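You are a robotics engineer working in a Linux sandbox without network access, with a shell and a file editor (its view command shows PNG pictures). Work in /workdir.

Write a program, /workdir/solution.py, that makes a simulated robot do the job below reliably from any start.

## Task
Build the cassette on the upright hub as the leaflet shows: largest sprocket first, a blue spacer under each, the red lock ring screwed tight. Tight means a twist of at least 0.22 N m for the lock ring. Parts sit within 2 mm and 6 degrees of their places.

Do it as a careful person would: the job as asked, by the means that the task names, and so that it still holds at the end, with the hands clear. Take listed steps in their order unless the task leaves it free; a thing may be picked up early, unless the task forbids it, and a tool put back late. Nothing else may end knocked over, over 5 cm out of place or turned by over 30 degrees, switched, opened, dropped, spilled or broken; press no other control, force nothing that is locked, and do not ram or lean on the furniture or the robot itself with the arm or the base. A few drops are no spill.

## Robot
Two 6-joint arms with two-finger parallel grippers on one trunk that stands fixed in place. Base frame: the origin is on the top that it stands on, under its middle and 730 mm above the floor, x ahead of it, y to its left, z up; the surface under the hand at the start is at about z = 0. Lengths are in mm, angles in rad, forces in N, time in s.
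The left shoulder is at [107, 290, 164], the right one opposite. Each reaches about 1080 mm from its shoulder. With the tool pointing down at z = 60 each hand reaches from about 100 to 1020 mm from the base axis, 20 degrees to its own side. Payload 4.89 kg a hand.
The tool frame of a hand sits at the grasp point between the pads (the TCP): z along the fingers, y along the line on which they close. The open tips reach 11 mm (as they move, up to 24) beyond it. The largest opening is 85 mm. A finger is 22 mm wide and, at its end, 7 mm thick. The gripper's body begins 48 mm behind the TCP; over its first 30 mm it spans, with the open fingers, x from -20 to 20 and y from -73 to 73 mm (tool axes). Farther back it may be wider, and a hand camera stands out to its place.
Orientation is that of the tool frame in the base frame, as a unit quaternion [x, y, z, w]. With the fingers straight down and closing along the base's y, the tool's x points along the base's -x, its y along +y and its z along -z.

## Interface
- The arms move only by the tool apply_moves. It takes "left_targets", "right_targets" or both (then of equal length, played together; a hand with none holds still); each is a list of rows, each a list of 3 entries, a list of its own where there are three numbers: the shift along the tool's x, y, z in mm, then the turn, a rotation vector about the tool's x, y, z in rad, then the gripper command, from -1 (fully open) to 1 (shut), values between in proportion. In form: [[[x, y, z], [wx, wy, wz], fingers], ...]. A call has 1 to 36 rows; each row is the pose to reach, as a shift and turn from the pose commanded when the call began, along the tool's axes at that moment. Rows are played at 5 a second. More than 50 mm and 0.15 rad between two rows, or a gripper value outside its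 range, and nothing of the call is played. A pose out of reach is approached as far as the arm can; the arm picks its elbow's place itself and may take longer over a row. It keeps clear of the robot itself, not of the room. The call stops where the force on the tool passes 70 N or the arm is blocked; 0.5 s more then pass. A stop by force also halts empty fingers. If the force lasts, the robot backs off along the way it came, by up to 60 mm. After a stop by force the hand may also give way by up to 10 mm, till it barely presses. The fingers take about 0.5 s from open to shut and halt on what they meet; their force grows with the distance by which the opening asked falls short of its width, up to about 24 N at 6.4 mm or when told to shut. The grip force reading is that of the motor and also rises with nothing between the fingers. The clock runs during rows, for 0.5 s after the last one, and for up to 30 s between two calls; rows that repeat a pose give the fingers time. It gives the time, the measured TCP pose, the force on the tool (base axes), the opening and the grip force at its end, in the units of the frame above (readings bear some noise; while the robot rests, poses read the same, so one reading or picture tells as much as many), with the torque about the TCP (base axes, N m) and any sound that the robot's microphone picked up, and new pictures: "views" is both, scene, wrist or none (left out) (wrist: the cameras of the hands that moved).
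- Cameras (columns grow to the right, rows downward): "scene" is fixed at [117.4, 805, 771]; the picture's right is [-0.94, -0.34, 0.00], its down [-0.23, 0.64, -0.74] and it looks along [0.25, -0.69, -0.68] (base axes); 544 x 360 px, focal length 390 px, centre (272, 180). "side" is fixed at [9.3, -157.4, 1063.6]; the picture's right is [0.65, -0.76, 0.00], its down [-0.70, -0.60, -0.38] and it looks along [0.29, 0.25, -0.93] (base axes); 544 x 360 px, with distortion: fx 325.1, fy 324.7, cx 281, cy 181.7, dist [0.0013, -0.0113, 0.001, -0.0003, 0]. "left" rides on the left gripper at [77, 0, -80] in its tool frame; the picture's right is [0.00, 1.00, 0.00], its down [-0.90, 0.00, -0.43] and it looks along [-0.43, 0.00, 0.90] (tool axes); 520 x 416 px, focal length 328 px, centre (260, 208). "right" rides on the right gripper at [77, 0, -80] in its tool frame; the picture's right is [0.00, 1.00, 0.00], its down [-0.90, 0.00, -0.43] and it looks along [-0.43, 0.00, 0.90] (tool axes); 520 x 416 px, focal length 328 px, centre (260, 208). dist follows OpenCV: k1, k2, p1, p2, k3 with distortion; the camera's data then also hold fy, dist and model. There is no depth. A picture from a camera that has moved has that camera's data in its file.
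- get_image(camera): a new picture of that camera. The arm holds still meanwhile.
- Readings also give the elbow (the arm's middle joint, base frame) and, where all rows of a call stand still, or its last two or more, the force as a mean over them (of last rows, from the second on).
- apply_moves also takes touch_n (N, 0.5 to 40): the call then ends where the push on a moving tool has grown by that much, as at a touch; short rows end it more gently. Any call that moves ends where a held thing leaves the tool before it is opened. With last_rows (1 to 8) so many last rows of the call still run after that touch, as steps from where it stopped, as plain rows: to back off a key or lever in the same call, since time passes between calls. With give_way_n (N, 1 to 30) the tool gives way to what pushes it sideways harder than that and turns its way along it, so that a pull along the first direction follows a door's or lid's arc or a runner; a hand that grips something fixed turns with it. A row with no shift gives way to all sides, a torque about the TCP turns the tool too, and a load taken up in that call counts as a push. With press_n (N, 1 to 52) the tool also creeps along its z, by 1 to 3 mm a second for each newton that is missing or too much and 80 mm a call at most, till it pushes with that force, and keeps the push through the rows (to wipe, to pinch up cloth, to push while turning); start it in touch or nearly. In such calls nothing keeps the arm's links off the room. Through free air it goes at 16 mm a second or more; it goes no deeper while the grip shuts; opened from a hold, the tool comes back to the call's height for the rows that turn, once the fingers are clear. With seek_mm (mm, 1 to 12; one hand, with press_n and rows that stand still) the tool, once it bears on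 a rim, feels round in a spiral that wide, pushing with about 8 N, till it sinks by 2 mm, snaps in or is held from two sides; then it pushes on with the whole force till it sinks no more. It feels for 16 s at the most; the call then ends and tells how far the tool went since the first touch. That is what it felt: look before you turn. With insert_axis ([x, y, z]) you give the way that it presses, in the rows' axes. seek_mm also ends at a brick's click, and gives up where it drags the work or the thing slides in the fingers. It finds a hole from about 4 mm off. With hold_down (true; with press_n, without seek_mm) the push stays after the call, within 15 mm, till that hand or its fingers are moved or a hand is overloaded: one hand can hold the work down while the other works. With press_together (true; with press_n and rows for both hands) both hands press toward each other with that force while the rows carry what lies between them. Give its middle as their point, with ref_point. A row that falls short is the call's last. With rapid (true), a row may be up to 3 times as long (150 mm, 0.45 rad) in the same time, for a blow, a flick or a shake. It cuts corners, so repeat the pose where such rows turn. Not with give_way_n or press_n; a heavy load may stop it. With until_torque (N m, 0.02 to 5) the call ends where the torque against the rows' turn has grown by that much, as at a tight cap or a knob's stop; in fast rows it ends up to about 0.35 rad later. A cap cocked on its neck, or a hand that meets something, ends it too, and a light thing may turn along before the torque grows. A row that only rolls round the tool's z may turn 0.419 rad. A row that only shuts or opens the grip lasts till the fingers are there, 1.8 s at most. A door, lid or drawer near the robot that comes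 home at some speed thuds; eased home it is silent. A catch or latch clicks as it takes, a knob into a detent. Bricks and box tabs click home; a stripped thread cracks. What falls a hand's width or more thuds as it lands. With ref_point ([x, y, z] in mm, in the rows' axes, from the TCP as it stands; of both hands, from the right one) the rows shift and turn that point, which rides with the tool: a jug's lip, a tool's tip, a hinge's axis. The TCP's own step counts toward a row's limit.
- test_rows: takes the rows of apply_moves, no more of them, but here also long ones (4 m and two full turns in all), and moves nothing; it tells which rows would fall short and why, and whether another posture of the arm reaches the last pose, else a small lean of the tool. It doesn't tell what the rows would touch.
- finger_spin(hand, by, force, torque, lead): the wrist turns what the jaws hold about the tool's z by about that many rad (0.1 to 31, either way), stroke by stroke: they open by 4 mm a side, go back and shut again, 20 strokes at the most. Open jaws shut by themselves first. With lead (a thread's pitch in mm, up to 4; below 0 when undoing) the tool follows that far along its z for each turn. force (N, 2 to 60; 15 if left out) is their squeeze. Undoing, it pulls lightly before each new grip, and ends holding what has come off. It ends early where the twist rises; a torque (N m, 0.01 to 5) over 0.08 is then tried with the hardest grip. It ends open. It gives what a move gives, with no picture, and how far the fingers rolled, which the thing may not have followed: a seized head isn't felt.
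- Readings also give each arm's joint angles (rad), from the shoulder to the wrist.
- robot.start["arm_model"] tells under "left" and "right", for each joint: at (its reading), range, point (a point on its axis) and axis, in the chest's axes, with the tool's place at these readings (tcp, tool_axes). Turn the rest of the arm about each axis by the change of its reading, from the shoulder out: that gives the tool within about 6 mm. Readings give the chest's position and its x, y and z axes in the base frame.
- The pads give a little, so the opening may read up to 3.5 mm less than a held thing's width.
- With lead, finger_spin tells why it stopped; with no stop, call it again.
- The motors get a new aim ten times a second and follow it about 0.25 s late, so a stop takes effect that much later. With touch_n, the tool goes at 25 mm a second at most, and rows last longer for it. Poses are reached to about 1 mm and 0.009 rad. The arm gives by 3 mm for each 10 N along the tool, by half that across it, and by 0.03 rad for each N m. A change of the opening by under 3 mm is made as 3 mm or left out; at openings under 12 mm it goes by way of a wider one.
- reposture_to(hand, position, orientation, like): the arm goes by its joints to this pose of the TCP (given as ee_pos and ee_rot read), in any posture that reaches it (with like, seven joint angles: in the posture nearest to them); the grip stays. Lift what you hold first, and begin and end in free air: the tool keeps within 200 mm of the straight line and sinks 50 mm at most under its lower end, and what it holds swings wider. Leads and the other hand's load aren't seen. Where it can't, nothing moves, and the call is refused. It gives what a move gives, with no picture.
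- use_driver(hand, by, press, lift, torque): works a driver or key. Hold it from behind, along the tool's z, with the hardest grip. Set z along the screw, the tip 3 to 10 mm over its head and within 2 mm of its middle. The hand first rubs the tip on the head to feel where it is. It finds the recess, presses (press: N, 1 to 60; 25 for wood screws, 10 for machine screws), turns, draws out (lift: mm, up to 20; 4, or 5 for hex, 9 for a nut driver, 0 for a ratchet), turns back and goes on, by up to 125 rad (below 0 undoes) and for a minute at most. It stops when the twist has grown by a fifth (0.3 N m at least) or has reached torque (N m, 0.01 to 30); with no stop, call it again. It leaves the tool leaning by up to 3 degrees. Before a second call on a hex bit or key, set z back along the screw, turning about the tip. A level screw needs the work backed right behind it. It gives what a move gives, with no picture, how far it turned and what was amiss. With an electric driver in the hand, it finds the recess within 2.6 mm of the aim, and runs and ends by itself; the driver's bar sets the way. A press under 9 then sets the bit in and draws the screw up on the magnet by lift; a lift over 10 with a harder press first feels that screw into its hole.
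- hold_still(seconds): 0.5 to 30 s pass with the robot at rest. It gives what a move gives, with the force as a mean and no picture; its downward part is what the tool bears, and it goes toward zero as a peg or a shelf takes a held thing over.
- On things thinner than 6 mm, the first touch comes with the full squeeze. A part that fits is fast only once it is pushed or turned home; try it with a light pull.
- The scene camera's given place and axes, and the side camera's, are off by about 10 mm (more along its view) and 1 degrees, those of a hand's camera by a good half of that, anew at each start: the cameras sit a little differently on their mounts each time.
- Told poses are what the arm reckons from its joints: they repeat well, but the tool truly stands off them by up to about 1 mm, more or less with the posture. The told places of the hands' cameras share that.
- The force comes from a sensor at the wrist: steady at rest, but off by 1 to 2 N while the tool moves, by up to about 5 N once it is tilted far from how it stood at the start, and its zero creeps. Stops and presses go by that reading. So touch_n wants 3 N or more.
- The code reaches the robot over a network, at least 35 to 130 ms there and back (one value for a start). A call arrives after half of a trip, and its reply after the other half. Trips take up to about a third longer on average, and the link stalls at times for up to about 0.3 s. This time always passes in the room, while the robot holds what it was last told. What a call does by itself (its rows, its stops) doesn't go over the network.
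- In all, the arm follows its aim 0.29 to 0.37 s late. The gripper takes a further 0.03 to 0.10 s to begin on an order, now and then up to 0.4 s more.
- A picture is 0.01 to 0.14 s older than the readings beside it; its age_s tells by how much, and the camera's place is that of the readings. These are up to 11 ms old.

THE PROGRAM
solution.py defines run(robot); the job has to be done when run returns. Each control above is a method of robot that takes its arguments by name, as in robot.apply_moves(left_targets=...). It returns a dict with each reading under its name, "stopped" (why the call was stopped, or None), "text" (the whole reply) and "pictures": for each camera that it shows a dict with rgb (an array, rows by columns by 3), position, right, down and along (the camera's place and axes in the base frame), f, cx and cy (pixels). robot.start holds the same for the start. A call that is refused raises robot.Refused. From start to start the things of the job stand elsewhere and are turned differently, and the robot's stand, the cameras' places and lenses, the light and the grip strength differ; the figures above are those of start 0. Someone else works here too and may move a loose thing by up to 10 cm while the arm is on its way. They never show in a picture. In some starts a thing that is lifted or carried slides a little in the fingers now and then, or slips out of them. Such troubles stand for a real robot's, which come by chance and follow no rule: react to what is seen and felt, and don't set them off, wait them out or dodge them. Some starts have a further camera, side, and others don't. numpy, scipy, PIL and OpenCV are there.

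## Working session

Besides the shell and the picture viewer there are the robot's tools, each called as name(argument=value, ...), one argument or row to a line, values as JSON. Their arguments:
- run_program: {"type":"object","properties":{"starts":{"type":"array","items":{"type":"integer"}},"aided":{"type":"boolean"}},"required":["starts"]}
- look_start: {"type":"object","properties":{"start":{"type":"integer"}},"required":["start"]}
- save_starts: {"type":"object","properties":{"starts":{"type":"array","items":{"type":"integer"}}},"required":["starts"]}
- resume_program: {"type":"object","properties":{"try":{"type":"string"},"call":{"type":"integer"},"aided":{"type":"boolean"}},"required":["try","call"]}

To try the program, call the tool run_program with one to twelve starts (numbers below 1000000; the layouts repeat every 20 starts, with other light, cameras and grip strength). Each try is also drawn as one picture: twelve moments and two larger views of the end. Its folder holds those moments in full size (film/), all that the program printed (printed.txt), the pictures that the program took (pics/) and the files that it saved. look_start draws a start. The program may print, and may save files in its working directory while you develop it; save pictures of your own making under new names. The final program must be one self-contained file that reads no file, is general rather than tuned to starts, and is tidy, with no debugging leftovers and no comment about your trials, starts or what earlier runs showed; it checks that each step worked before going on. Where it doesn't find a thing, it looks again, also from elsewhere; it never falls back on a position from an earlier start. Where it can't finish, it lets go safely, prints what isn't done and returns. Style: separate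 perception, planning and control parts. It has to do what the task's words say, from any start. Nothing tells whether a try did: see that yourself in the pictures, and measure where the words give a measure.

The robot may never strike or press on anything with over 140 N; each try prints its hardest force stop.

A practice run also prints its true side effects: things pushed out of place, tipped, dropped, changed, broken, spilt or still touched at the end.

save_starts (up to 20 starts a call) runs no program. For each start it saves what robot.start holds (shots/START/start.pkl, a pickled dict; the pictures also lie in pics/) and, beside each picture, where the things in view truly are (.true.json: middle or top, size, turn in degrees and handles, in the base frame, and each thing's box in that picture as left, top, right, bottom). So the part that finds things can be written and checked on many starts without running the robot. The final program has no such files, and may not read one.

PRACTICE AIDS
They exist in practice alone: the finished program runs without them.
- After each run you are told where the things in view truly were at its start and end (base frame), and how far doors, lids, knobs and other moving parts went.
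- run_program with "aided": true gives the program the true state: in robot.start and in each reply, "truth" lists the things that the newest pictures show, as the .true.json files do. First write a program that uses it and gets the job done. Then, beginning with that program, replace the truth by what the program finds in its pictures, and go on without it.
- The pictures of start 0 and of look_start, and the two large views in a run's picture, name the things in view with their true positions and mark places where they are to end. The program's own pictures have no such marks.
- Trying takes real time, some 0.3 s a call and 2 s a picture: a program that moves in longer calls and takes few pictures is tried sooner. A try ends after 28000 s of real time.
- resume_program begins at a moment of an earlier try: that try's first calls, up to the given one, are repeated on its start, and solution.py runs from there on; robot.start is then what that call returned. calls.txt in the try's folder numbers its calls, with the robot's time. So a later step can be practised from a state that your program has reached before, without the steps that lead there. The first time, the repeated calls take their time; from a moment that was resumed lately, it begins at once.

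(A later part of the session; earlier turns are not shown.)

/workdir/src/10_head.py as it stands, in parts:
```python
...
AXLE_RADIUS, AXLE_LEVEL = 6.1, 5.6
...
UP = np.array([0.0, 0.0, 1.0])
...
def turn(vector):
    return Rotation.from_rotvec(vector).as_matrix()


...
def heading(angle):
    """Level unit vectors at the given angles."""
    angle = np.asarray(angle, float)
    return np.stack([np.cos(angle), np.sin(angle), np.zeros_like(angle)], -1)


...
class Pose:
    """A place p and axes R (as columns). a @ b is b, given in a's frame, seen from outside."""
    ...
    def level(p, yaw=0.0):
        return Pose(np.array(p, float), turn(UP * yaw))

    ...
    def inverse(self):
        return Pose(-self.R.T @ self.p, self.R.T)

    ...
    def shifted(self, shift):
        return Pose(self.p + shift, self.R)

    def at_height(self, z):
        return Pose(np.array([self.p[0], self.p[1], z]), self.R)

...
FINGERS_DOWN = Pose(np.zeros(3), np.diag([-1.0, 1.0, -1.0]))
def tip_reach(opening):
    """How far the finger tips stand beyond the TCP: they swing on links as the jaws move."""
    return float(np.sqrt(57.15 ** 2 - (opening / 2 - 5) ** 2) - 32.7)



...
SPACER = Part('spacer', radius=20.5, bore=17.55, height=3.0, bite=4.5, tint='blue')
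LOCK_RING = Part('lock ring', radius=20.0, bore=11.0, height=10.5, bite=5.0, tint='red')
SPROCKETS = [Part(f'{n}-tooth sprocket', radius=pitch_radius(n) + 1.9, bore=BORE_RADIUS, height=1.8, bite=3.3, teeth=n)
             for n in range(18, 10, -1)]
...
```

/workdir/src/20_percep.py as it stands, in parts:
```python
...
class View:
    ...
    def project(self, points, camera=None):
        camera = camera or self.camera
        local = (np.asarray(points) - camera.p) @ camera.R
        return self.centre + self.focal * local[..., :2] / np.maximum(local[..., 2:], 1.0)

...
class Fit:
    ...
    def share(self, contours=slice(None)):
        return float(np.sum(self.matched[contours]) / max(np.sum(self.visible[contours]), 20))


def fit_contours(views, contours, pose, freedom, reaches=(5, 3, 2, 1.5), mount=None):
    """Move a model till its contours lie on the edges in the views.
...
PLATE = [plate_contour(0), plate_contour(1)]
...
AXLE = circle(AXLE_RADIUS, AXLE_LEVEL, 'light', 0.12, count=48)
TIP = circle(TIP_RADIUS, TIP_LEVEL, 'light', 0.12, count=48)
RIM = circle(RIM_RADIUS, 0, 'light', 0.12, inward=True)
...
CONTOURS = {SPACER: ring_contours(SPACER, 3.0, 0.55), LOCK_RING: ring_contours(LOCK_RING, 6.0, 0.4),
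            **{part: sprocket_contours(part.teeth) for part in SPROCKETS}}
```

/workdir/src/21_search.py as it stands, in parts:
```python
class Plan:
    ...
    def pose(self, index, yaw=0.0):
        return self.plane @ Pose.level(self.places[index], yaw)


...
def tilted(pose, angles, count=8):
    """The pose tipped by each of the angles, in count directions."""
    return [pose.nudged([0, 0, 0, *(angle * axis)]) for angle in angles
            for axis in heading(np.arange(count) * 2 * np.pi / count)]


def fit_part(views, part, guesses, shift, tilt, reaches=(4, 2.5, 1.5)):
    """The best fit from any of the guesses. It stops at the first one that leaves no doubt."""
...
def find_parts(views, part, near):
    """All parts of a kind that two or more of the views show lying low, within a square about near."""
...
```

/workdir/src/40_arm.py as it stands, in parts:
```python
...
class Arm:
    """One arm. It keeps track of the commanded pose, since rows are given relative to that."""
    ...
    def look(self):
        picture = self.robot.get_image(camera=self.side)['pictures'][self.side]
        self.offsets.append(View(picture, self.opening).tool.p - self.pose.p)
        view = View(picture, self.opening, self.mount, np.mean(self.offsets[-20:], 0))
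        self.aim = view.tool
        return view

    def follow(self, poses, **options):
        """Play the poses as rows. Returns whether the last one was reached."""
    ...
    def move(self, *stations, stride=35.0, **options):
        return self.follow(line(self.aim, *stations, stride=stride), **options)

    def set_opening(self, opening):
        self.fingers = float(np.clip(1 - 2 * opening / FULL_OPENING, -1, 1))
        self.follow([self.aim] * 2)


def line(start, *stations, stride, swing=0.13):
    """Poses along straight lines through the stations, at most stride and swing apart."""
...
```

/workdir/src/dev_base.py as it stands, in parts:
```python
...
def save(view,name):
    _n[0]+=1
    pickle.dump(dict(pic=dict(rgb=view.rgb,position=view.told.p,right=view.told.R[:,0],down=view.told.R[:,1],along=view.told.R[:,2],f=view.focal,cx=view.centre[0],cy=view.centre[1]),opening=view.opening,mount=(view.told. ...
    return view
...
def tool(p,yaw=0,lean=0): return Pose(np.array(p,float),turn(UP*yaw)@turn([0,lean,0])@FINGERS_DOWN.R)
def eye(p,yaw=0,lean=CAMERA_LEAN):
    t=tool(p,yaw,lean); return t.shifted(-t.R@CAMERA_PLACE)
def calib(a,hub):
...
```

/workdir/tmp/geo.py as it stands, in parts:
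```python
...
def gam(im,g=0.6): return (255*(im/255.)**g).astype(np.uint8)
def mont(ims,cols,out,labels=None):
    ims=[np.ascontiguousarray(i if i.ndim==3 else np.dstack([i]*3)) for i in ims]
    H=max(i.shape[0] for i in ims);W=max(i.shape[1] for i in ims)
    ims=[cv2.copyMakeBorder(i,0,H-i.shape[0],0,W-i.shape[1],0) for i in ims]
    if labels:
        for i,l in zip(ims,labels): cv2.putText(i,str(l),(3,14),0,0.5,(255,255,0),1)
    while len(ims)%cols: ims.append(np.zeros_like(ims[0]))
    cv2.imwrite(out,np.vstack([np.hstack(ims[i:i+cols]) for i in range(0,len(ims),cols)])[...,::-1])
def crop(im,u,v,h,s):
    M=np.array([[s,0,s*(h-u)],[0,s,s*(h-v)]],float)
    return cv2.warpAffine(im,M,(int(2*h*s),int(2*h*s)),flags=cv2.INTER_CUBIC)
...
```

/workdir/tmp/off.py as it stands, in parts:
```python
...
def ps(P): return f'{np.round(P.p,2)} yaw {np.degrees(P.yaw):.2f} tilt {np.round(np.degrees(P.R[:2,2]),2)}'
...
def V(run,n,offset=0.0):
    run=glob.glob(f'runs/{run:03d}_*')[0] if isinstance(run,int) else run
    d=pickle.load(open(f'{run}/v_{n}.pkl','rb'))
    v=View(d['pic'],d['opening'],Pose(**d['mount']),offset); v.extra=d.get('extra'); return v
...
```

```bash
cd /workdir && cat src/40_arm.py src/dev_base.py src/dev5.py tmp/off.py; tail -n 2 runs/011_start1/printed.txt | cut -c1-900
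```

```text
# ======================================================================================
# Control
# ======================================================================================

class Arm:
    """One arm. It keeps track of the commanded pose, since rows are given relative to that."""

    def __init__(self, robot, side):
        self.robot, self.side = robot, side
        self.reading = robot.start
        self.mount, self.offsets = IDENTITY, []
        self.aim = self.pose
        self.fingers = 1 - 2 * min(self.opening / FULL_OPENING, 1.0)

    def _read(self, name):
        return self.reading[f'{self.side}_{name}']

    @property
    def pose(self):
        return Pose(np.array(self._read('ee_pos'), float), Rotation.from_quat(self._read('ee_rot')).as_matrix())

    @property
    def opening(self):
        return float(self._read('grip_width'))

    @property
    def force(self):
        return np.array(self._read('force'), float)

    def look(self):
        picture = self.robot.get_image(camera=self.side)['pictures'][self.side]
        self.offsets.append(View(picture, self.opening).tool.p - self.pose.p)
        view = View(picture, self.opening, self.mount, np.mean(self.offsets[-20:], 0))
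        self.aim = view.tool
        return view

    def follow(self, poses, **options):
        """Play the poses as rows. Returns whether the last one was reached."""
        for first in range(0, len(poses), 36):
            steps = [self.aim.step_to(pose) for pose in poses[first:first + 36]]
            rows = [[step[:3].tolist(), step[3:].tolist(), self.fingers] for step in steps]
            self.reading = self.robot.apply_moves(**{f'{self.side}_targets': rows}, views='none', **options)
            self.aim = self.aim.nudged(steps[-1])
            miss = self.aim.step_to(self.pose)
            if self.reading['stopped'] or np.linalg.norm(miss[:3]) > 3 or np.linalg.norm(miss[3:]) > 0.03:
                self.aim = self.pose
                return False
        return True

    def move(self, *stations, stride=35.0, **options):
        return self.follow(line(self.aim, *stations, stride=stride), **options)

    def set_opening(self, opening):
        self.fingers = float(np.clip(1 - 2 * opening / FULL_OPENING, -1, 1))
        self.follow([self.aim] * 2)


def line(start, *stations, stride, swing=0.13):
    """Poses along straight lines through the stations, at most stride and swing apart."""
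    poses = []
    for station in stations:
        step = start.step_to(station)
        count = int(np.ceil(max(np.linalg.norm(step[:3]) / stride, np.linalg.norm(step[3:]) / swing, 1)))
        poses += [start.nudged(step * (k + 1) / count) for k in range(count)]
        start = station
    return poses

# ---- dev
import pickle
np.set_printoptions(suppress=True,linewidth=200)
_n=[0]
def save(view,name):
    _n[0]+=1
    pickle.dump(dict(pic=dict(rgb=view.rgb,position=view.told.p,right=view.told.R[:,0],down=view.told.R[:,1],along=view.told.R[:,2],f=view.focal,cx=view.centre[0],cy=view.centre[1]),opening=view.opening,mount=(view.told.inverse()@view.camera).__dict__),open(f'v_{name}.pkl','wb'))
    return view
def rep(a,tag=''):
    L=a.reading;h=a.side
    print(tag,'t',L['clock'],h[0],L[h+'_ee_pos'],'F',L[h+'_force'],'T',L[h+'_wrist_torque'],'w',L[h+'_grip_width'],L[h+'_finger_force'],(L['stopped'] or '')[:70],[l for l in L['text'].split('\n') if 'sound' in l or 'hear' in l])
def ps(P): return f'{np.round(P.p,2)} yaw {np.degrees(P.yaw):.2f} tilt {np.round(np.degrees(P.R[:2,2]),2)}'
def tool(p,yaw=0,lean=0): return Pose(np.array(p,float),turn(UP*yaw)@turn([0,lean,0])@FINGERS_DOWN.R)
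def eye(p,yaw=0,lean=CAMERA_LEAN):
    t=tool(p,yaw,lean); return t.shifted(-t.R@CAMERA_PLACE)
def calib(a,hub):
    top=hub.p+UP*AXLE_LEVEL
    V=[]
    for i,T in enumerate([eye(top+UP*150),tool(top+UP*45,1.2),tool(top+UP*45,-1.2),tool(top+UP*30,0),tool(top+UP*90+[-30,0,0],0,-0.25)]):
        a.move(T); V.append(save(a.look(),f'cal{a.side}{i}'))
    f=fit_contours(V,PLATE,hub,[10,10,2,0,0,.2],(20,12,8,5,3),mount=IDENTITY)
    f=fit_contours(V,[*PLATE,FLANGE,AXLE,TIP,RIM],f.pose,[10,10,2,0,0,.2],(4,3,2,1.5,1.5),mount=f.mount)
    a.mount=f.mount
    print(a.side,ps(f.pose),f.visible,f.matched,np.round(IDENTITY.step_to(f.mount),4))
    return f.pose
def run(robot):
    L,R=Arm(robot,'left'),Arm(robot,'right')
    park={L:eye([310,340,380]),R:eye([310,-150,380])}
    for a in (L,R): a.move(a.aim.at_height(max(330,a.aim.p[2])),park[a]); save(a.look(),'park'+a.side)
    hub={}
    for a in (R,L):
        hub[a]=calib(a,Pose.level([335,96,132.5],-np.pi/2)); a.move(park[a])
    pickle.dump({a.side:dict(mount=a.mount.__dict__,hub=hub[a].__dict__,offsets=a.offsets) for a in (L,R)},open('cal.pkl','wb'))
    SP=[(220,235),(220,325),(220,415),(315,235),(315,325),(315,415),(410,235),(410,325)]
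    S={18:(417,-40,-90),17:(213,-145,-73),16:(417,-250,-56),15:(315,-145,-39),14:(417,-145,-22),13:(213,-40,-5),12:(315,-250,12),11:(315,-40,29)}
    seat=STACK_BASE
    for k,N in enumerate(range(18,10,-1)):
      for a in (L,R):
        H=hub[a]; dz=H.p[2]-132.5
        if a is L: C=CH=spacer_contours(); th=3; P=Pose.level([*SP[7-k],27+dz],-np.pi/2); w=41; gy=np.pi/2
        else:
            C=sprocket_contours(N); CH=sprocket_contours(N,None,far_only=True); th=1.8; P=Pose.level([*S[N][:2],25.8+dz],np.radians(S[N][2])); w=2*(6.35/np.sin(np.pi/N)+2)
            gy=min([np.pi/2+j*2*np.pi/N for j in range(N)],key=lambda g: wrap(g+P.yaw)**2+wrap(g+H.yaw)**2)
        tag=f'{a.side[0]}{N}'; fr=.1 if a is R else 0
        a.fingers=1-2*min(85.3,w+16)/85.3
        grasp=lambda P: tool(P.p+UP*(tip_reach(w)-th-1.5),P.yaw+gy)
        ok=a.move(grasp(P).at_height(200),grasp(P).shifted(UP*22))
        v=save(a.look(),tag+'pre'); f=fit_contours([v],C,P,[5,5,1,0,0,fr]); print(tag,'pre',ok,ps(f.pose),f.visible,f.matched)
        P=f.pose; G=grasp(P)
        a.move(G,stride=7); a.set_opening(0); rep(a,'grasp')
        held=a.aim.inverse()@P
        T=tool(H.p+UP*(AXLE_LEVEL+10+tip_reach(w)),H.yaw+gy)
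        a.follow(line(a.aim,G.shifted(UP*10),stride=4)+line(G.shifted(UP*10),G.at_height(T.p[2]),T,stride=30)); rep(a,'carry')
        def see(name):
            nonlocal held,H
            v=save(a.look(),tag+name); f=fit_contours([v],CH,v.tool@held,[3,3,1,.1,.1,fr],(3,2,1.5)); held=v.tool.inverse()@f.pose
            g=fit_contours([v],[PLATE,AXLE,RIM],H,[5,5,1,.01,.01,.1]); H=Pose.level(g.pose.p,g.pose.yaw)
            print(tag,name,ps(FINGERS_DOWN@held),f.visible,f.matched,'hub',ps(g.pose),g.visible,g.matched,'rel',np.round(f.pose.p-H.p,2))
        def at(z): return Pose.level(H.p+UP*(z+th),H.yaw)@held.inverse()
        def st(name): print('  ',name,'bottom',np.round((a.pose@held).p-UP*th-H.p,2),'seat',round(seat,2),'F',a.force,(a.reading['stopped'] or '')[:30])
        see('hover')
        end=seat+(2 if a is L else 0.3)
        for attempt in range(3):
            a.move(at(5),stride=7); see(f'above{attempt}')
            mid=max(end,-9)
            ok=a.follow([at(1.5)]+line(at(1.5),at(mid),stride=1.5)+line(at(mid),at(end),stride=3),touch_n=4); st('down')
            if (a.pose@held).p[2]-th-H.p[2]<max(end+1.5,-7): break
        save(a.look(),tag+'down')
        a.set_opening(min(85.3,w+12))
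        a.move(T,stride=10); v=save(a.look(),tag+'after')
        g=fit_contours([v],[PLATE,AXLE,RIM],H,[5,5,1,.01,.01,.1]); H=hub[a]=Pose.level(g.pose.p,g.pose.yaw)
        seat+=th
        f=fit_contours([v],CH,H.shifted(UP*seat),[.3,.3,5,.1,.1,fr]); print(tag,'after',ps(H.inverse()@f.pose),round(seat,2),f.visible,f.matched)
        a.move(T.at_height(200),park[a])
        if N in (18,14,11): save(a.look(),tag+'park')
    a=L; H=hub[a]
    a.move(eye(H.p+UP*150)); save(a.look(),'top'); a.move(park[a])
    print('stack done',a.reading['clock'])
import sys,pickle,glob,os
sys.path.insert(0,'tmp')
from geo import gam,mont,crop
for f in sorted(glob.glob('src/[123]0_*.py'))+sorted(glob.glob('src/2[1-9]_*.py')): exec(compile(open(f).read(),f,'exec'))
def ps(P): return f'{np.round(P.p,2)} yaw {np.degrees(P.yaw):.2f} tilt {np.round(np.degrees(P.R[:2,2]),2)}'
np.set_printoptions(suppress=True,linewidth=200)
def V(run,n,offset=0.0):
    run=glob.glob(f'runs/{run:03d}_*')[0] if isinstance(run,int) else run
    d=pickle.load(open(f'{run}/v_{n}.pkl','rb'))
    v=View(d['pic'],d['opening'],Pose(**d['mount']),offset); v.extra=d.get('extra'); return v
def overlay(v,items,u=260,w=260,h=110,s=3,g=.7):
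    im=np.ascontiguousarray(gam(crop(v.rgb,u,w,h,s),g))
    for C,P in items:
        for c in C:
            pts,q,n,vis,fo=locate_edges(v,c,P,1.5); uv=v.project(P.apply(pts)); e=((uv-q)*n).sum(1)
            for (a,b),vi,f,ee in zip((uv-.5-[u-h,w-h])*s,vis,fo,e):
                if vi: cv2.circle(im,(int(a*16),int(b*16)),14,(0,255,0) if f and abs(ee)<.9 else (255,0,0),-1,cv2.LINE_AA,4)
    return im
{'stopped': None, 'text': 'every row is in reach', 'every row is in reach': '', 'truth': [{'name': 'cassette spacer', 'centre': [220.0, 235.0, 26.0], 'size': [41.0, 41.0, 3.0], 'yaw': -90.0, 'tilt': 0, 'foot_top_z': [24.0, 27.0]}, {'name': 'eighteen tooth sprocket', 'centre': [417.0, -40.0, 25.0], 'size': [77.0, 77.0, 2.0], 'yaw': -90.0, 'tilt': 0, 'foot_top_z': [24.0, 26.0]}, {'name': 'cassette spacer', 'centre': [220.0, 325.0, 26.0], 'size': [41.0, 41.0, 3.0], 'yaw': -90.0, 'tilt': 0, 'foot_top_z': [24.0, 27.0]}, {'name': 'seventeen tooth sprocket', 'centre': [213.0, -145.0, 25.0], 'size': [73.0, 73.0, 2.0], 'yaw': -73.0, 'tilt': 0, 'foot_top_z': [24.0, 26.0]}, {'name': 'cassette spacer', 'centre': [220.0, 415.0, 26.0], 'size': [41.0, 41.0, 3.0], 'yaw': -90.0, 'tilt': 0, 'foot_top_z': [24.0, 27.0]}, {'name': 'sixteen tooth sprocket', 'centre': [417.0, -250.0, 25.0], 'size': [69.0, 69.0
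{'stopped': None, 'text': "right hand would fall short: row 2 (row 2: the arm would meet the robot's body; short by 102.0 mm and 0.0 rad; no clear posture reaches the last pose from here; it does with the tool turned by [-0.332, -0.367, 0.157] rad about the base axes)", 'right hand would fall short': "row 2 (row 2: the arm would meet the robot's body; short by 102.0 mm and 0.0 rad; no clear posture reaches the last pose from here; it does with the tool turned by [-0.332, -0.367, 0.157] rad about the base axes)", 'truth': [{'name': 'cassette spacer', 'centre': [220.0, 235.0, 26.0], 'size': [41.0, 41.0, 3.0], 'yaw': -90.0, 'tilt': 0, 'foot_top_z': [24.0, 27.0]}, {'name': 'eighteen tooth sprocket', 'centre': [417.0, -40.0, 25.0], 'size': [77.0, 77.0, 2.0], 'yaw': -90.0, 'tilt': 0, 'foot_top_z': [24.0, 26.0]}, {'name': 'cassette spacer', 'centre': [220.0, 325.0, 26.0], 'size': [41.0, 41.0, 3
```

View /workdir/start0/pics/000_scene.png

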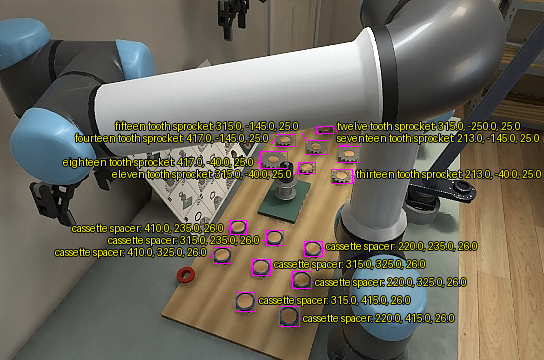

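```bash
cd /workdir && cat tmp/geo.py src/dev6.py && ls runs/011_start5 runs/010_start0 && cat > tmp/t.py <<'E'
exec(open('tmp/off.py').read())
from PIL import Image
ims=[V('runs/011_start5',f'sur{s}{i}').rgb for s in ('left','right') for i in range(3)]
Image.fromarray(np.vstack([np.hstack(ims[:3]),np.hstack(ims[3:])])).save('tmp/a.png')
E
python tmp/t.py
```

```text
import json,numpy as np,cv2
def load(p):
    c=json.load(open(p+'.json')); c={k:(np.array(v) if isinstance(v,list) else v) for k,v in c.items()}
    c['rgb']=cv2.imread(p+'.png')[...,::-1].copy(); return c
def ray(c,u,v):
    d=c['along']+c['right']*(u-c['cx'])/c['f']+c['down']*(v-c['cy'])/c['f']; return d/np.linalg.norm(d)
def tri(obs):
    A=np.zeros((3,3));b=np.zeros(3)
    for c,u,v in obs:
        d=ray(c,u,v);M=np.eye(3)-np.outer(d,d);A+=M;b+=M@c['position']
    return np.linalg.solve(A,b)
def onz(c,u,v,z):
    d=ray(c,u,v);return c['position']+d*(z-c['position'][2])/d[2]
def proj(c,P):
    q=np.asarray(P,float)-c['position'];z=q@c['along']
    return np.stack([c['cx']+c['f']*(q@c['right'])/z,c['cy']+c['f']*(q@c['down'])/z],-1)
import pickle
def vload(run,name):
    d=pickle.load(open(f'{run}/v_{name}.pkl','rb')); c=d['pic']; c['read']=d['read']; c['truth']=d.get('truth'); return c
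def gam(im,g=0.6): return (255*(im/255.)**g).astype(np.uint8)
def mont(ims,cols,out,labels=None):
    ims=[np.ascontiguousarray(i if i.ndim==3 else np.dstack([i]*3)) for i in ims]
    H=max(i.shape[0] for i in ims);W=max(i.shape[1] for i in ims)
    ims=[cv2.copyMakeBorder(i,0,H-i.shape[0],0,W-i.shape[1],0) for i in ims]
    if labels:
        for i,l in zip(ims,labels): cv2.putText(i,str(l),(3,14),0,0.5,(255,255,0),1)
    while len(ims)%cols: ims.append(np.zeros_like(ims[0]))
    cv2.imwrite(out,np.vstack([np.hstack(ims[i:i+cols]) for i in range(0,len(ims),cols)])[...,::-1])
def crop(im,u,v,h,s):
    M=np.array([[s,0,s*(h-u)],[0,s,s*(h-v)]],float)
    return cv2.warpAffine(im,M,(int(2*h*s),int(2*h*s)),flags=cv2.INTER_CUBIC)
def ortho(c,cen,half,res):
    g=np.arange(-half,half,res)+res/2
    X,Y=np.meshgrid(g,g,indexing='ij')
    P=np.stack([cen[0]+X,cen[1]+Y,cen[2]+0*X],-1); uv=proj(c,P).astype(np.float32)
    return cv2.remap(c['rgb'],uv[...,0]-.5,uv[...,1]-.5,cv2.INTER_CUBIC)
def run(robot):
    L,R=Arm(robot,'left'),Arm(robot,'right')
    park={L:eye([370,330,380]),R:eye([370,-170,380])}
    for a in (L,R): a.move(a.aim.at_height(max(330,a.aim.p[2])),park[a])
    R.move(eye([370,50,400])); v=save(R.look(),'hub'); 
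    t=[t for t in robot.start['truth'] if 'eighteen' in t['name']] if 0 else None
    H=find_hub(v); print(ps(H))
    hub={}
    for a in (R,L):
        H=hub[a]=calib(a,H)
        s=1 if a is L else -1
        for i,(dx,dy) in enumerate([(20,90),(50,340),(20,245)]):
            a.move(a.aim.at_height(max(250,a.aim.p[2])),eye([H.p[0]+dx,H.p[1]+s*dy,380])); save(a.look(),f'sur{a.side}{i}')
    print(robot.test_rows(right_targets=[[[0,0,20],[0,0,0],-1]]))
    print(robot.test_rows(right_targets=[[[0,0,20],[0,0,0],-1],[[300,-100,250],[0,0,0],-1]]))
runs/010_start0:
cal.pkl
calls.txt
film
film.png
pics
printed.txt
solution.py
v_calleft0.pkl
v_calleft1.pkl
v_calleft2.pkl
v_calleft3.pkl
v_calleft4.pkl
v_calright0.pkl
v_calright1.pkl
v_calright2.pkl
v_calright3.pkl
v_calright4.pkl
v_l17above0.pkl
v_l17above1.pkl
v_l17hover.pkl
v_l17pre.pkl
v_l18above0.pkl
v_l18after.pkl
v_l18down.pkl
v_l18hover.pkl
v_l18park.pkl
v_l18pre.pkl
v_parkleft.pkl
v_parkright.pkl
v_r18above0.pkl
v_r18after.pkl
v_r18down.pkl
v_r18hover.pkl
v_r18park.pkl
v_r18pre.pkl

runs/011_start5:
calls.txt
film
film.png
pics
printed.txt
solution.py
v_calleft0.pkl
v_calleft1.pkl
v_calleft2.pkl
v_calleft3.pkl
v_calleft4.pkl
v_calright0.pkl
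v_calright1.pkl
v_calright2.pkl
v_calright3.pkl
v_calright4.pkl
v_hub.pkl
v_surleft0.pkl
v_surleft1.pkl
v_surleft2.pkl
v_surright0.pkl
v_surright1.pkl
v_surright2.pkl
```

View /workdir/tmp/a.png

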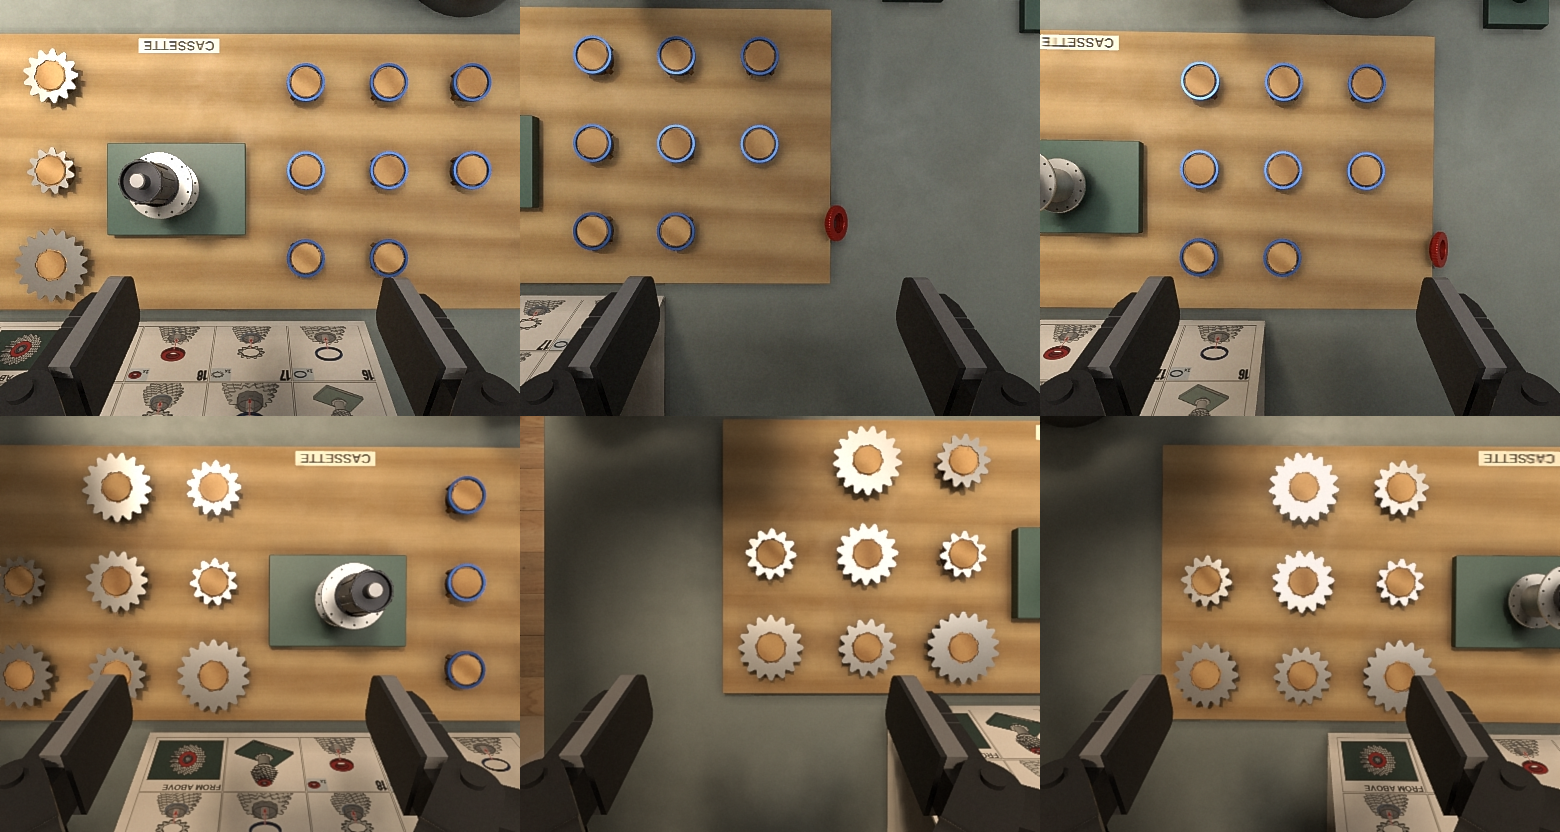

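```bash
cd /workdir && cat > tmp/t.py <<'E'
exec(open('tmp/off.py').read())
import time
for s in sys.argv[1:]:
    d=f'runs/011_start{s}'
    for side,parts in (('left',[SPACER,LOCK_RING]),('right',SPROCKETS)):
        vs=[V(d,f'sur{side}{i}') for i in range(3)]
        for p in parts:
            t=time.time(); F=find_parts(vs,p,lambda q:True)
            print(s,p.name,len(F),f'{time.time()-t:.1f}s',[ps(f) for f in F][:9 if p is not SPACER else 2])
E
time python tmp/t.py 5
```

```text
5 spacer 9 9.0s ['[313.04 414.98  27.59] yaw 0.09 tilt [-4.92  4.52]', '[218.1  414.34  27.49] yaw 0.03 tilt [-5.37  2.91]']
5 lock ring 0 2.4s []
5 18-tooth sprocket 5 9.7s ['[416.49 -41.    26.85] yaw 9.80 tilt [-0.1   1.38]', '[167.27  11.1   25.72] yaw -27.51 tilt [-50.39   0.04]', '[157.51 -71.91   7.69] yaw -15.55 tilt [-50.38  -0.08]', '[167.27   6.53  25.74] yaw -21.14 tilt [-50.36   0.08]', '[168.11   7.49  27.33] yaw -15.64 tilt [-50.38   0.08]']
5 17-tooth sprocket 1 9.3s ['[ 212.4  -145.76   26.54] yaw -9.30 tilt [0.08 0.51]']
5 16-tooth sprocket 2 7.7s ['[165.99 -48.71  23.46] yaw -19.34 tilt [-50.32   0.  ]', '[164.76 -50.43  21.16] yaw -25.33 tilt [-50.32  -0.03]']
5 15-tooth sprocket 2 8.1s ['[164.61 -54.48  20.91] yaw -1.21 tilt [-50.33  -0.03]', '[ 314.44 -145.61   27.09] yaw -14.85 tilt [-0.25  1.39]']
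5 14-tooth sprocket 4 8.4s ['[164.03 -52.85  19.84] yaw -23.93 tilt [-50.31  -0.03]', '[165.23 -52.66  22.04] yaw -17.92 tilt [-50.31  -0.03]', '[163.89 -64.97  19.55] yaw -22.43 tilt [-50.3  -0.1]', '[165.02 -67.46  21.63] yaw 2.72 tilt [-50.31  -0.14]']
5 13-tooth sprocket 1 9.4s ['[450.99  29.71  33.9 ] yaw 31.21 tilt [55.49 -0.15]']
5 12-tooth sprocket 2 8.6s ['[162.72  51.24  12.65] yaw -12.65 tilt [-48.3    5.48]', '[159.25  55.43   6.45] yaw -24.99 tilt [-47.87   5.65]']
5 11-tooth sprocket 0 7.5s []
real	1m20.720s
user	1m19.754s
sys	0m0.816s
```

```bash
cd /workdir && cat > tmp/t.py <<'E'
exec(open('tmp/off.py').read())
ims=[]
for run,n in [('runs/011_start5','calleft0'),('runs/011_start5','calleft3'),('runs/011_start5','calleft4'),(10,'l17above0'),(10,'l17above1'),(10,'l18after')]:
    v=V(run,n); u=v.project(np.array([334.5,95.5,125]))
    ims.append(gam(crop(v.rgb,u[0],u[1],85,3),.5))
mont(ims,3,'tmp/a.png')
E
python tmp/t.py; cut -c1-220 runs/010_start0/printed.txt | head -40
```

```text
right [334.92  94.88 133.25] yaw -90.52 tilt [0. 0.] [600 360 240 360] [416 228 193 242] [-1.0981 -2.4972 -5.8111  0.0027 -0.0059  0.0123]
left [334.99  94.88 133.21] yaw -89.85 tilt [0. 0.] [600 360 240 360] [420 225 191 227] [-0.627  -2.4057 -1.9719  0.0022  0.0059 -0.0064]
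l18 pre True [410.08 324.67  26.75] yaw -90.00 tilt [0. 0.] [72 72] [72 64]
grasp t 44.9 l [410.6, 325.0, 44.6] F [0.2, 0.1, 0.6] T [-0.01, 0.01, 0.0] w 40.8 24.1  []
carry t 48.9 l [334.9, 95.7, 172.7] F [1.0, 0.6, 0.2] T [-0.08, 0.16, 0.01] w 40.8 23.7  []
l18 hover [ -0.68  -0.25 -17.11] yaw -90.00 tilt [ 0.77 -0.36] [52 72] [48 66] hub [335.09  94.78 132.97] yaw -89.80 tilt [-0.35 -0.04] [120  48  72] [81 48 40] rel [-1.01  0.74 22.7 ]
l18 above0 [ -0.64  -0.29 -17.19] yaw -90.00 tilt [ 0.09 -0.11] [52 72] [44 71] hub [335.32  94.78 132.9 ] yaw -89.86 tilt [-0.34 -0.04] [120  48  72] [71 48 35] rel [ 0.41 -0.74  7.58]
   down bottom [ -0.36   0.22 -34.5 ] seat -36.5 F [ 0.2 -0.3  0.5] 
l18 after [ -0.21   0.06 -34.29] yaw 0.00 tilt [ 0.01 -0.23] -33.5 [72 72] [37 32]
r18 pre True [416.92 -40.09  25.84] yaw -90.55 tilt [0. 0.] [180  63] [170  62]
grasp t 67.5 r [417.0, -40.4, 36.4] F [0.4, 0.5, 0.5] T [-0.05, 0.02, 0.0] w 76.8 23.9  []
carry t 70.8 r [334.5, 95.5, 162.7] F [0.9, 0.7, -0.4] T [-0.08, 0.13, 0.0] w 76.8 23.9  []
r18 hover [ -0.09   0.09 -10.63] yaw -90.09 tilt [ 0.29 -0.21] [95 28] [92 28] hub [335.    94.92 133.27] yaw -90.76 tilt [-0.56  0.05] [120  48  72] [70 47 18] rel [-0.5   0.34 19.02]
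r18 above0 [ -0.04   0.09 -10.68] yaw -90.09 tilt [ 0.27 -0.24] [95 28] [89 27] hub [335.18  95.   132.99] yaw -90.62 tilt [-0.51  0.02] [120  48  72] [67 48 27] rel [ 0.75 -0.54  7.28]
   down bottom [ -0.2    0.07 -33.67] seat -33.5 F [ 0.1 -0.1  0.4] 
r18 after [ -0.17  -0.23 -32.38] yaw -0.54 tilt [-0.12  0.26] -31.7 [106  28] [90 26]
l17 pre True [409.99 234.79  26.74] yaw -90.00 tilt [0. 0.] [72 72] [72 70]
grasp t 88.6 l [411.2, 234.4, 44.5] F [0.5, 0.2, 0.2] T [-0.03, 0.08, 0.01] w 40.8 23.8  []
carry t 92.0 l [335.4, 94.3, 171.9] F [0.6, 0.4, 0.2] T [-0.06, 0.08, 0.01] w 40.8 24.1  []
l17 hover [ -1.18  -0.3  -17.1 ] yaw -90.00 tilt [ 0.43 -0.3 ] [51 72] [39 68] hub [334.94  94.94 133.04] yaw -90.02 tilt [-0.53 -0.04] [120  48  72] [82 48 36] rel [-0.94 -0.89 21.66]
l17 above0 [ -1.47  -0.31 -16.79] yaw -90.00 tilt [ 0.21 -0.09] [51 72] [39 70] hub [335.09  94.69 133.25] yaw -89.89 tilt [-0.43 -0.03] [120  48  72] [74 48 30] rel [0.06 0.49 8.21]
   down bottom [-0.05  0.04 -4.24] seat -31.7 F [0.  0.6 0.3] stopped in row 7 (left hand): 
l17 above1 [ -0.97  -0.2  -16.84] yaw -89.99 tilt [9.39 0.48] [52 72] [41 69] hub [335.19  94.79 132.93] yaw -89.89 tilt [-0.42 -0.02] [120  48  72] [73 48 31] rel [-0.02  0.03  8.56]
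Traceback (most recent call last):
  File "solution.py", line 461, in run
    ok=a.follow([at(1.5)]+line(at(1.5),at(mid),stride=1.5)+line(at(mid),at(end),stride=3),touch_n=4); st('down')
  File "solution.py", line 370, in follow
    self.reading = self.robot.apply_moves(**{f'{self.side}_targets': rows}, views='none', **options)
                   ~~~~~~~~~~~~~~~~~~~~~~^^^^^^^^^^^^^^^^^^^^^^^^^^^^^^^^^^^^^^^^^^^^^^^^^^^^^^^^^^^
Refused: row 1 steps farther than a row can; nothing moved
```

View /workdir/tmp/a.png

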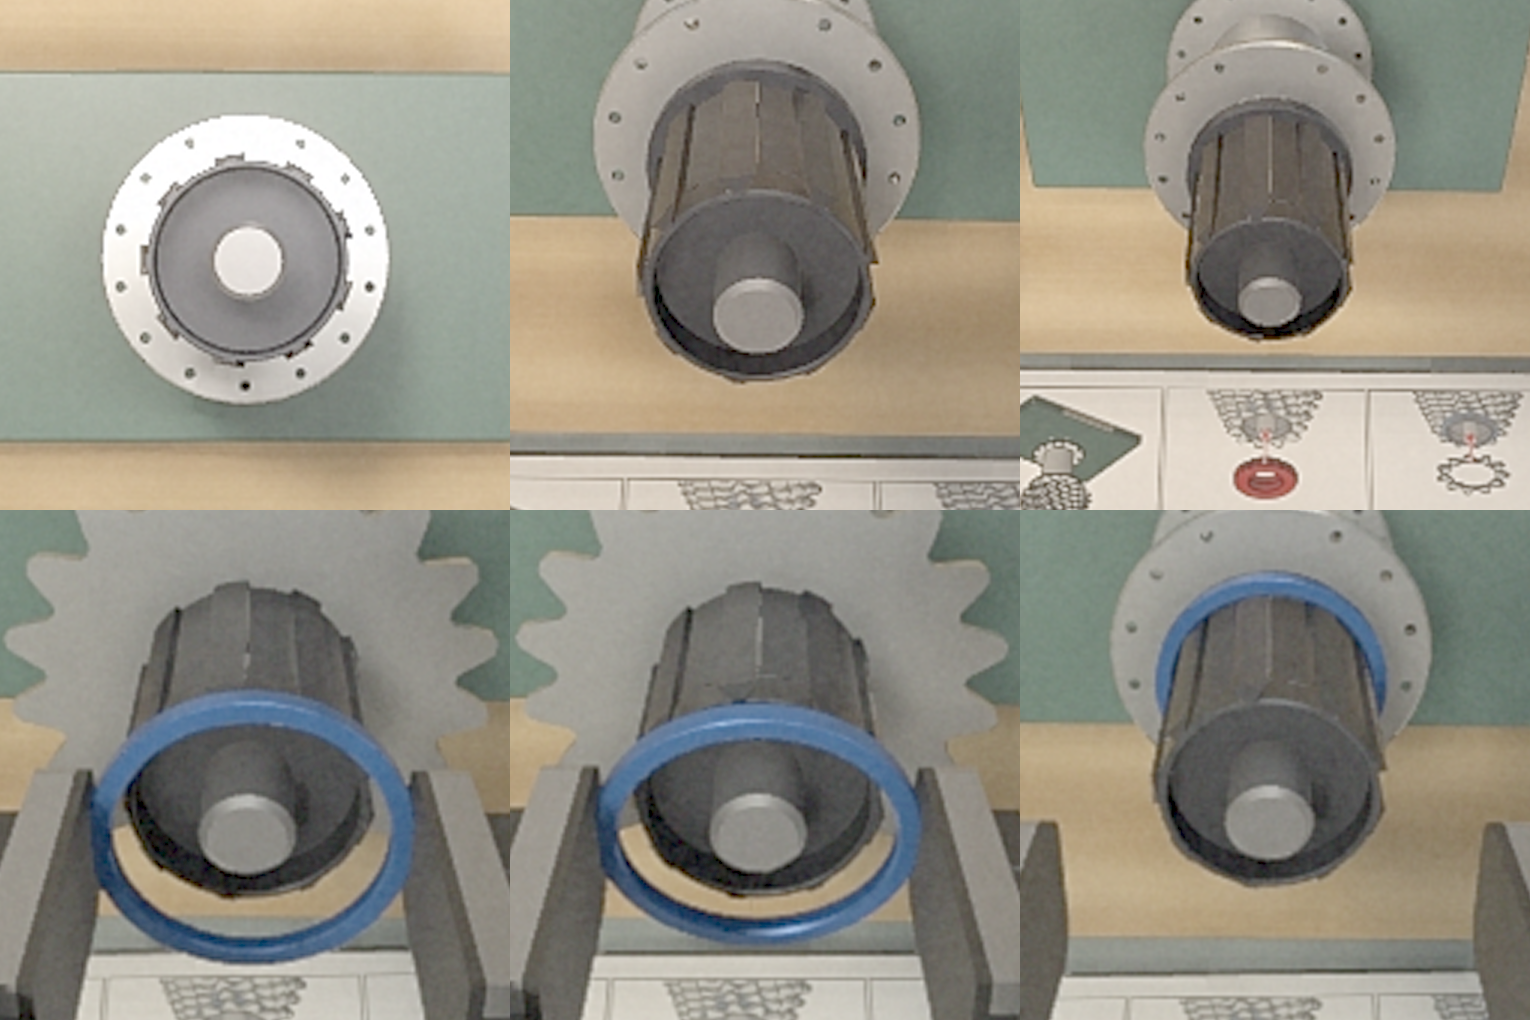

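```bash
cd /workdir && cat > src/dev7.py <<'E'
def track(v,H):
    g=fit_contours([v],[*PLATE,AXLE,TIP,RIM],H,[5,5,.3,.01,.01,.1]); return Pose.level(g.pose.p,g.pose.yaw)
def run(robot):
    L,R=Arm(robot,'left'),Arm(robot,'right')
    park={L:eye([310,340,380]),R:eye([310,-150,380])}
    for a in (L,R): a.move(a.aim.at_height(max(330,a.aim.p[2])),park[a])
    a=L; H=calib(a,Pose.level([335,96,132.5],-np.pi/2)); a.move(park[a])
    part=SPACER; w=41; th=3; C=CONTOURS[part]
    P=Pose.level([410,325,27],-np.pi/2)
    a.fingers=1-2*min(85.3,w+16)/85.3
    grasp=lambda P: tool(P.p+UP*(tip_reach(w)-th-1.5),0)
    a.move(grasp(P).at_height(200),grasp(P).shifted(UP*22))
    P=fit_contours([a.look()],C,P,[5,5,1,0,0,0]).pose; G=grasp(P)
    a.move(G,stride=7); a.set_opening(0)
    held=a.aim.inverse()@P
    T=tool(H.p+UP*(AXLE_LEVEL+10+tip_reach(w)),0)
    a.follow(line(a.aim,G.shifted(UP*10),stride=4)+line(G.shifted(UP*10),G.at_height(T.p[2]),T,stride=30))
    def see():
        nonlocal held,H
        v=a.look(); f=fit_part([v],part,[v.tool@held]+tilted(v.tool@held,[.15],4),(3,3,1),.2,(3,2,1.5)); held=v.tool.inverse()@f.pose
        H=track(v,H); return f.share()
    def at(z,e=(0,0),tilt=0,yaw=0): return Pose(H.p+[e[0],e[1],z+th],turn([0,tilt,0])@turn(UP*(H.yaw+yaw)))@held.inverse()
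    see()
    for tilt,rho,wig in [(.07,.8,.03),(0,.8,.03),(0,0,.03),(0,0,0)]:
        for e in [(0,0),(.7,0),(-.7,0),(0,.7),(0,-.7),(.7,.7),(-.7,-.7)]:
            a.move(at(10,e,tilt),stride=7); see(); t0=np.degrees((FINGERS_DOWN@held).R[0,2]); H0=H
            rows=line(a.aim,at(1,e,tilt),stride=4)
            n=30
            for k in range(1,n+1):
                r=rho*min(1,(n-k)/4)
                rows.append(at(1-7.5*k/n,e+r*heading(k*np.pi/3)[:2],tilt*min(1,(n-k)/8),wig*(-1)**k*(k<n)))
            a.follow(rows); F=a.force; b=(a.pose@held).p-UP*th-H.p
            ok=F[2]<5 and a.move(at(-14,e),stride=3,touch_n=4); b2=(a.pose@held).p-UP*th-H.p
            a.move(a.aim.at_height(at(12).p[2]),stride=5); s=see()
            print(f'tilt {tilt} rho {rho} wig {wig} e {e} ->','OK ' if ok and b2[2]<-12 else 'JAM','F',F,np.round(b,1),round(b2[2],1),'pivot %.1f -> %.1f'%(t0,np.degrees((FINGERS_DOWN@held).R[0,2])),'held',np.round(held.p,1),'hub moved',np.round(H.p-H0.p,1)[:2],round(s,2))
    print('done')
E
cat src/10_head.py src/20_percep.py src/21_search.py src/40_arm.py src/dev_base.py src/dev7.py > solution.py
```

```text
(no output)
```

run_program(
  starts=[0],
  aided=true,
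)

```text
start 0: the program ran to its end; ended at 353 s after 180 calls; force stops 0; side effects: cas spacer7 is still touched; picture: runs/012_start0/film.png
truly, at the start (base frame, mm): cassette spacer middle [220.0, 235.0, 26.0], turned -90.0 degrees; eighteen tooth sprocket middle [417.0, -40.0, 25.0], turned -90.0 degrees; cassette spacer middle [220.0, 325.0, 26.0], turned -90.0 degrees; seventeen tooth sprocket middle [213.0, -145.0, 25.0], turned -73.0 degrees; cassette spacer middle [220.0, 415.0, 26.0], turned -90.0 degrees; sixteen tooth sprocket middle [417.0, -250.0, 25.0], turned -56.0 degrees; cassette spacer middle [315.0, 235.0, 26.0], turned -90.0 degrees; fifteen tooth sprocket middle [315.0, -145.0, 25.0], turned -39.0 degrees; cassette spacer middle [315.0, 325.0, 26.0], turned -90.0 degrees; fourteen tooth sprocket middle [417.0, -145.0, 25.0], turned -22.0 degrees; cassette spacer middle [315.0, 415.0, 26.0], turned -90.0 degrees; thirteen tooth sprocket middle [213.0, -40.0, 25.0], turned -5.0 degrees; cassette spacer middle [410.0, 235.0, 26.0], turned -90.0 degrees; twelve tooth sprocket middle [315.0, -250.0, 25.0], turned 12.0 degrees; cassette spacer middle [410.0, 325.0, 26.0], turned -90.0 degrees; eleven tooth sprocket middle [315.0, -40.0, 25.0], turned 29.0 degrees
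truly, at the end (base frame, mm): cassette spacer middle [221.0, 235.0, 26.0], turned -90.0 degrees; eighteen tooth sprocket middle [418.0, -40.0, 25.0], turned -90.0 degrees; cassette spacer middle [221.0, 325.0, 26.0], turned -90.0 degrees; seventeen tooth sprocket middle [214.0, -145.0, 25.0], turned -73.0 degrees; cassette spacer middle [221.0, 415.0, 26.0], turned -90.0 degrees; sixteen tooth sprocket middle [418.0, -250.0, 25.0], turned -56.0 degrees; cassette spacer middle [316.0, 235.0, 26.0], turned -90.0 degrees; fifteen tooth sprocket middle [316.0, -145.0, 25.0], turned -39.0 degrees; cassette spacer middle [316.0, 325.0, 26.0], turned -90.0 degrees; fourteen tooth sprocket middle [418.0, -145.0, 25.0], turned -22.0 degrees; cassette spacer middle [316.0, 415.0, 26.0], turned -90.0 degrees; thirteen tooth sprocket middle [214.0, -40.0, 25.0], turned -5.0 degrees; cassette spacer middle [411.0, 235.0, 26.0], turned -90.0 degrees; twelve tooth sprocket middle [316.0, -250.0, 25.0], turned 12.0 degrees; cassette spacer middle [332.0, 96.0, 145.0], turned -89.0 degrees; eleven tooth sprocket middle [316.0, -40.0, 25.0], turned 29.0 degrees
.03 e (0, -0.7) -> JAM F [-4.   3.5  1. ] [-0.1 -0.2 -6.3] -9.9 pivot 2.6 -> 3.4 held [ 1.4  0.  16.1] hub moved [ 0.3 -0.1] 0.8
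tilt 0 rho 0.8 wig 0.03 e (0.7, 0.7) -> JAM F [-2.8 -1.3  1.8] [-0.6 -0.1 -6. ] -12.9 pivot 3.7 -> 6.8 held [ 1.5  0.1 15.9] hub moved [0.1 0. ] 0.83
tilt 0 rho 0.8 wig 0.03 e (-0.7, -0.7) -> OK  F [-1.3  4.2  0.6] [-0.7 -0.2 -7. ] -14.6 pivot 7.0 -> 7.0 held [ 1.6 -0.  15.5] hub moved [ 0.1 -0.3] 0.72
tilt 0 rho 0 wig 0.03 e (0, 0) -> JAM F [-4.1 -0.2  5.7] [-0.8 -0.3 -5.5] -5.5 pivot 7.3 -> 11.9 held [ 1.5  0.1 15.7] hub moved [-0.1  0.3] 0.7
tilt 0 rho 0 wig 0.03 e (0.7, 0) -> JAM F [-2.9 -0.7  0.3] [-0.8  0.3 -6.8] -12.7 pivot 12.1 -> 14.6 held [ 1.9  0.  15. ] hub moved [0.3 0.3] 0.74
tilt 0 rho 0 wig 0.03 e (-0.7, 0) -> OK  F [0.1 0.5 0.1] [-1.3  0.1 -6.5] -13.5 pivot 14.5 -> 15.2 held [ 2.1  0.1 14.9] hub moved [0.2 0. ] 0.73
tilt 0 rho 0 wig 0.03 e (0, 0.7) -> JAM F [-5.  -1.8  1.4] [-1.6  0.  -6. ] -7.7 pivot 15.2 -> 18.5 held [ 1.9  0.1 15. ] hub moved [0.2 0.2] 0.69
tilt 0 rho 0 wig 0.03 e (0, -0.7) -> JAM F [-3.4  3.5  6.5] [-1.   0.3 -5.4] -5.4 pivot 18.7 -> 23.3 held [ 2.3  0.  14.6] hub moved [-0.1 -0.2] 0.74
tilt 0 rho 0 wig 0.03 e (0.7, 0.7) -> JAM F [-5.6 -0.2  6.1] [-1.2  0.3 -4.9] -4.9 pivot 22.9 -> 31.1 held [ 2.   0.1 14.6] hub moved [-0.4  0.1] 0.61
tilt 0 rho 0 wig 0.03 e (-0.7, -0.7) -> JAM F [1.4 1.9 6.7] [-0.1 -1.4 -3.6] -3.6 pivot 31.2 -> 34.9 held [-0.7 -0.9 15.4] hub moved [-0.5  0.4] 0.56
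tilt 0 rho 0 wig 0 e (0, 0) -> JAM F [ 2.4 -1.2  6. ] [ 0.8 -0.1 -3.7] -3.7 pivot 34.8 -> 26.6 held [-0.7 -0.1 14.8] hub moved [-0.2 -0.7] 0.85
tilt 0 rho 0 wig 0 e (0.7, 0) -> JAM F [-2.2 -1.5  1.8] [ 0.2  0.2 -6. ] -11.5 pivot 26.9 -> 27.6 held [ 0.2 -0.  13.7] hub moved [-0.6 -0.3] 0.82
tilt 0 rho 0 wig 0 e (-0.7, 0) -> OK  F [ 1.8 -0.5  0.8] [-0.8 -0.2 -6.4] -14.2 pivot 27.6 -> 27.6 held [ 0.5  0.1 13.2] hub moved [0.2 0. ] 0.81
tilt 0 rho 0 wig 0 e (0, 0.7) -> JAM F [-1.6 -1.   3.3] [-0.6  0.5 -5.7] -5.9 pivot 27.6 -> 30.5 held [ 0.8 -0.1 13. ] hub moved [-0.2  0.2] 0.79
tilt 0 rho 0 wig 0 e (0, -0.7) -> JAM F [-0.3  3.5  5.9] [-1.5 -0.4 -4.9] -4.9 pivot 30.3 -> 35.0 held [ 0.6 -0.3 13. ] hub moved [-1.1  0.2] 0.57
tilt 0 rho 0 wig 0 e (0.7, 0.7) -> JAM F [ 4.1 -4.2  3. ] [ 1.6 -0.  -5.4] -9.5 pivot 34.8 -> 34.5 held [-1.8  0.1 15.7] hub moved [-0.3  0. ] 0.67
tilt 0 rho 0 wig 0 e (-0.7, -0.7) -> JAM F [1.5 1.1 9.3] [-0.8 -0.5 -2.9] -2.9 pivot 34.5 -> 26.0 held [-1.  -0.2 14. ] hub moved [ 0.1 -0.1] 0.84
done
```

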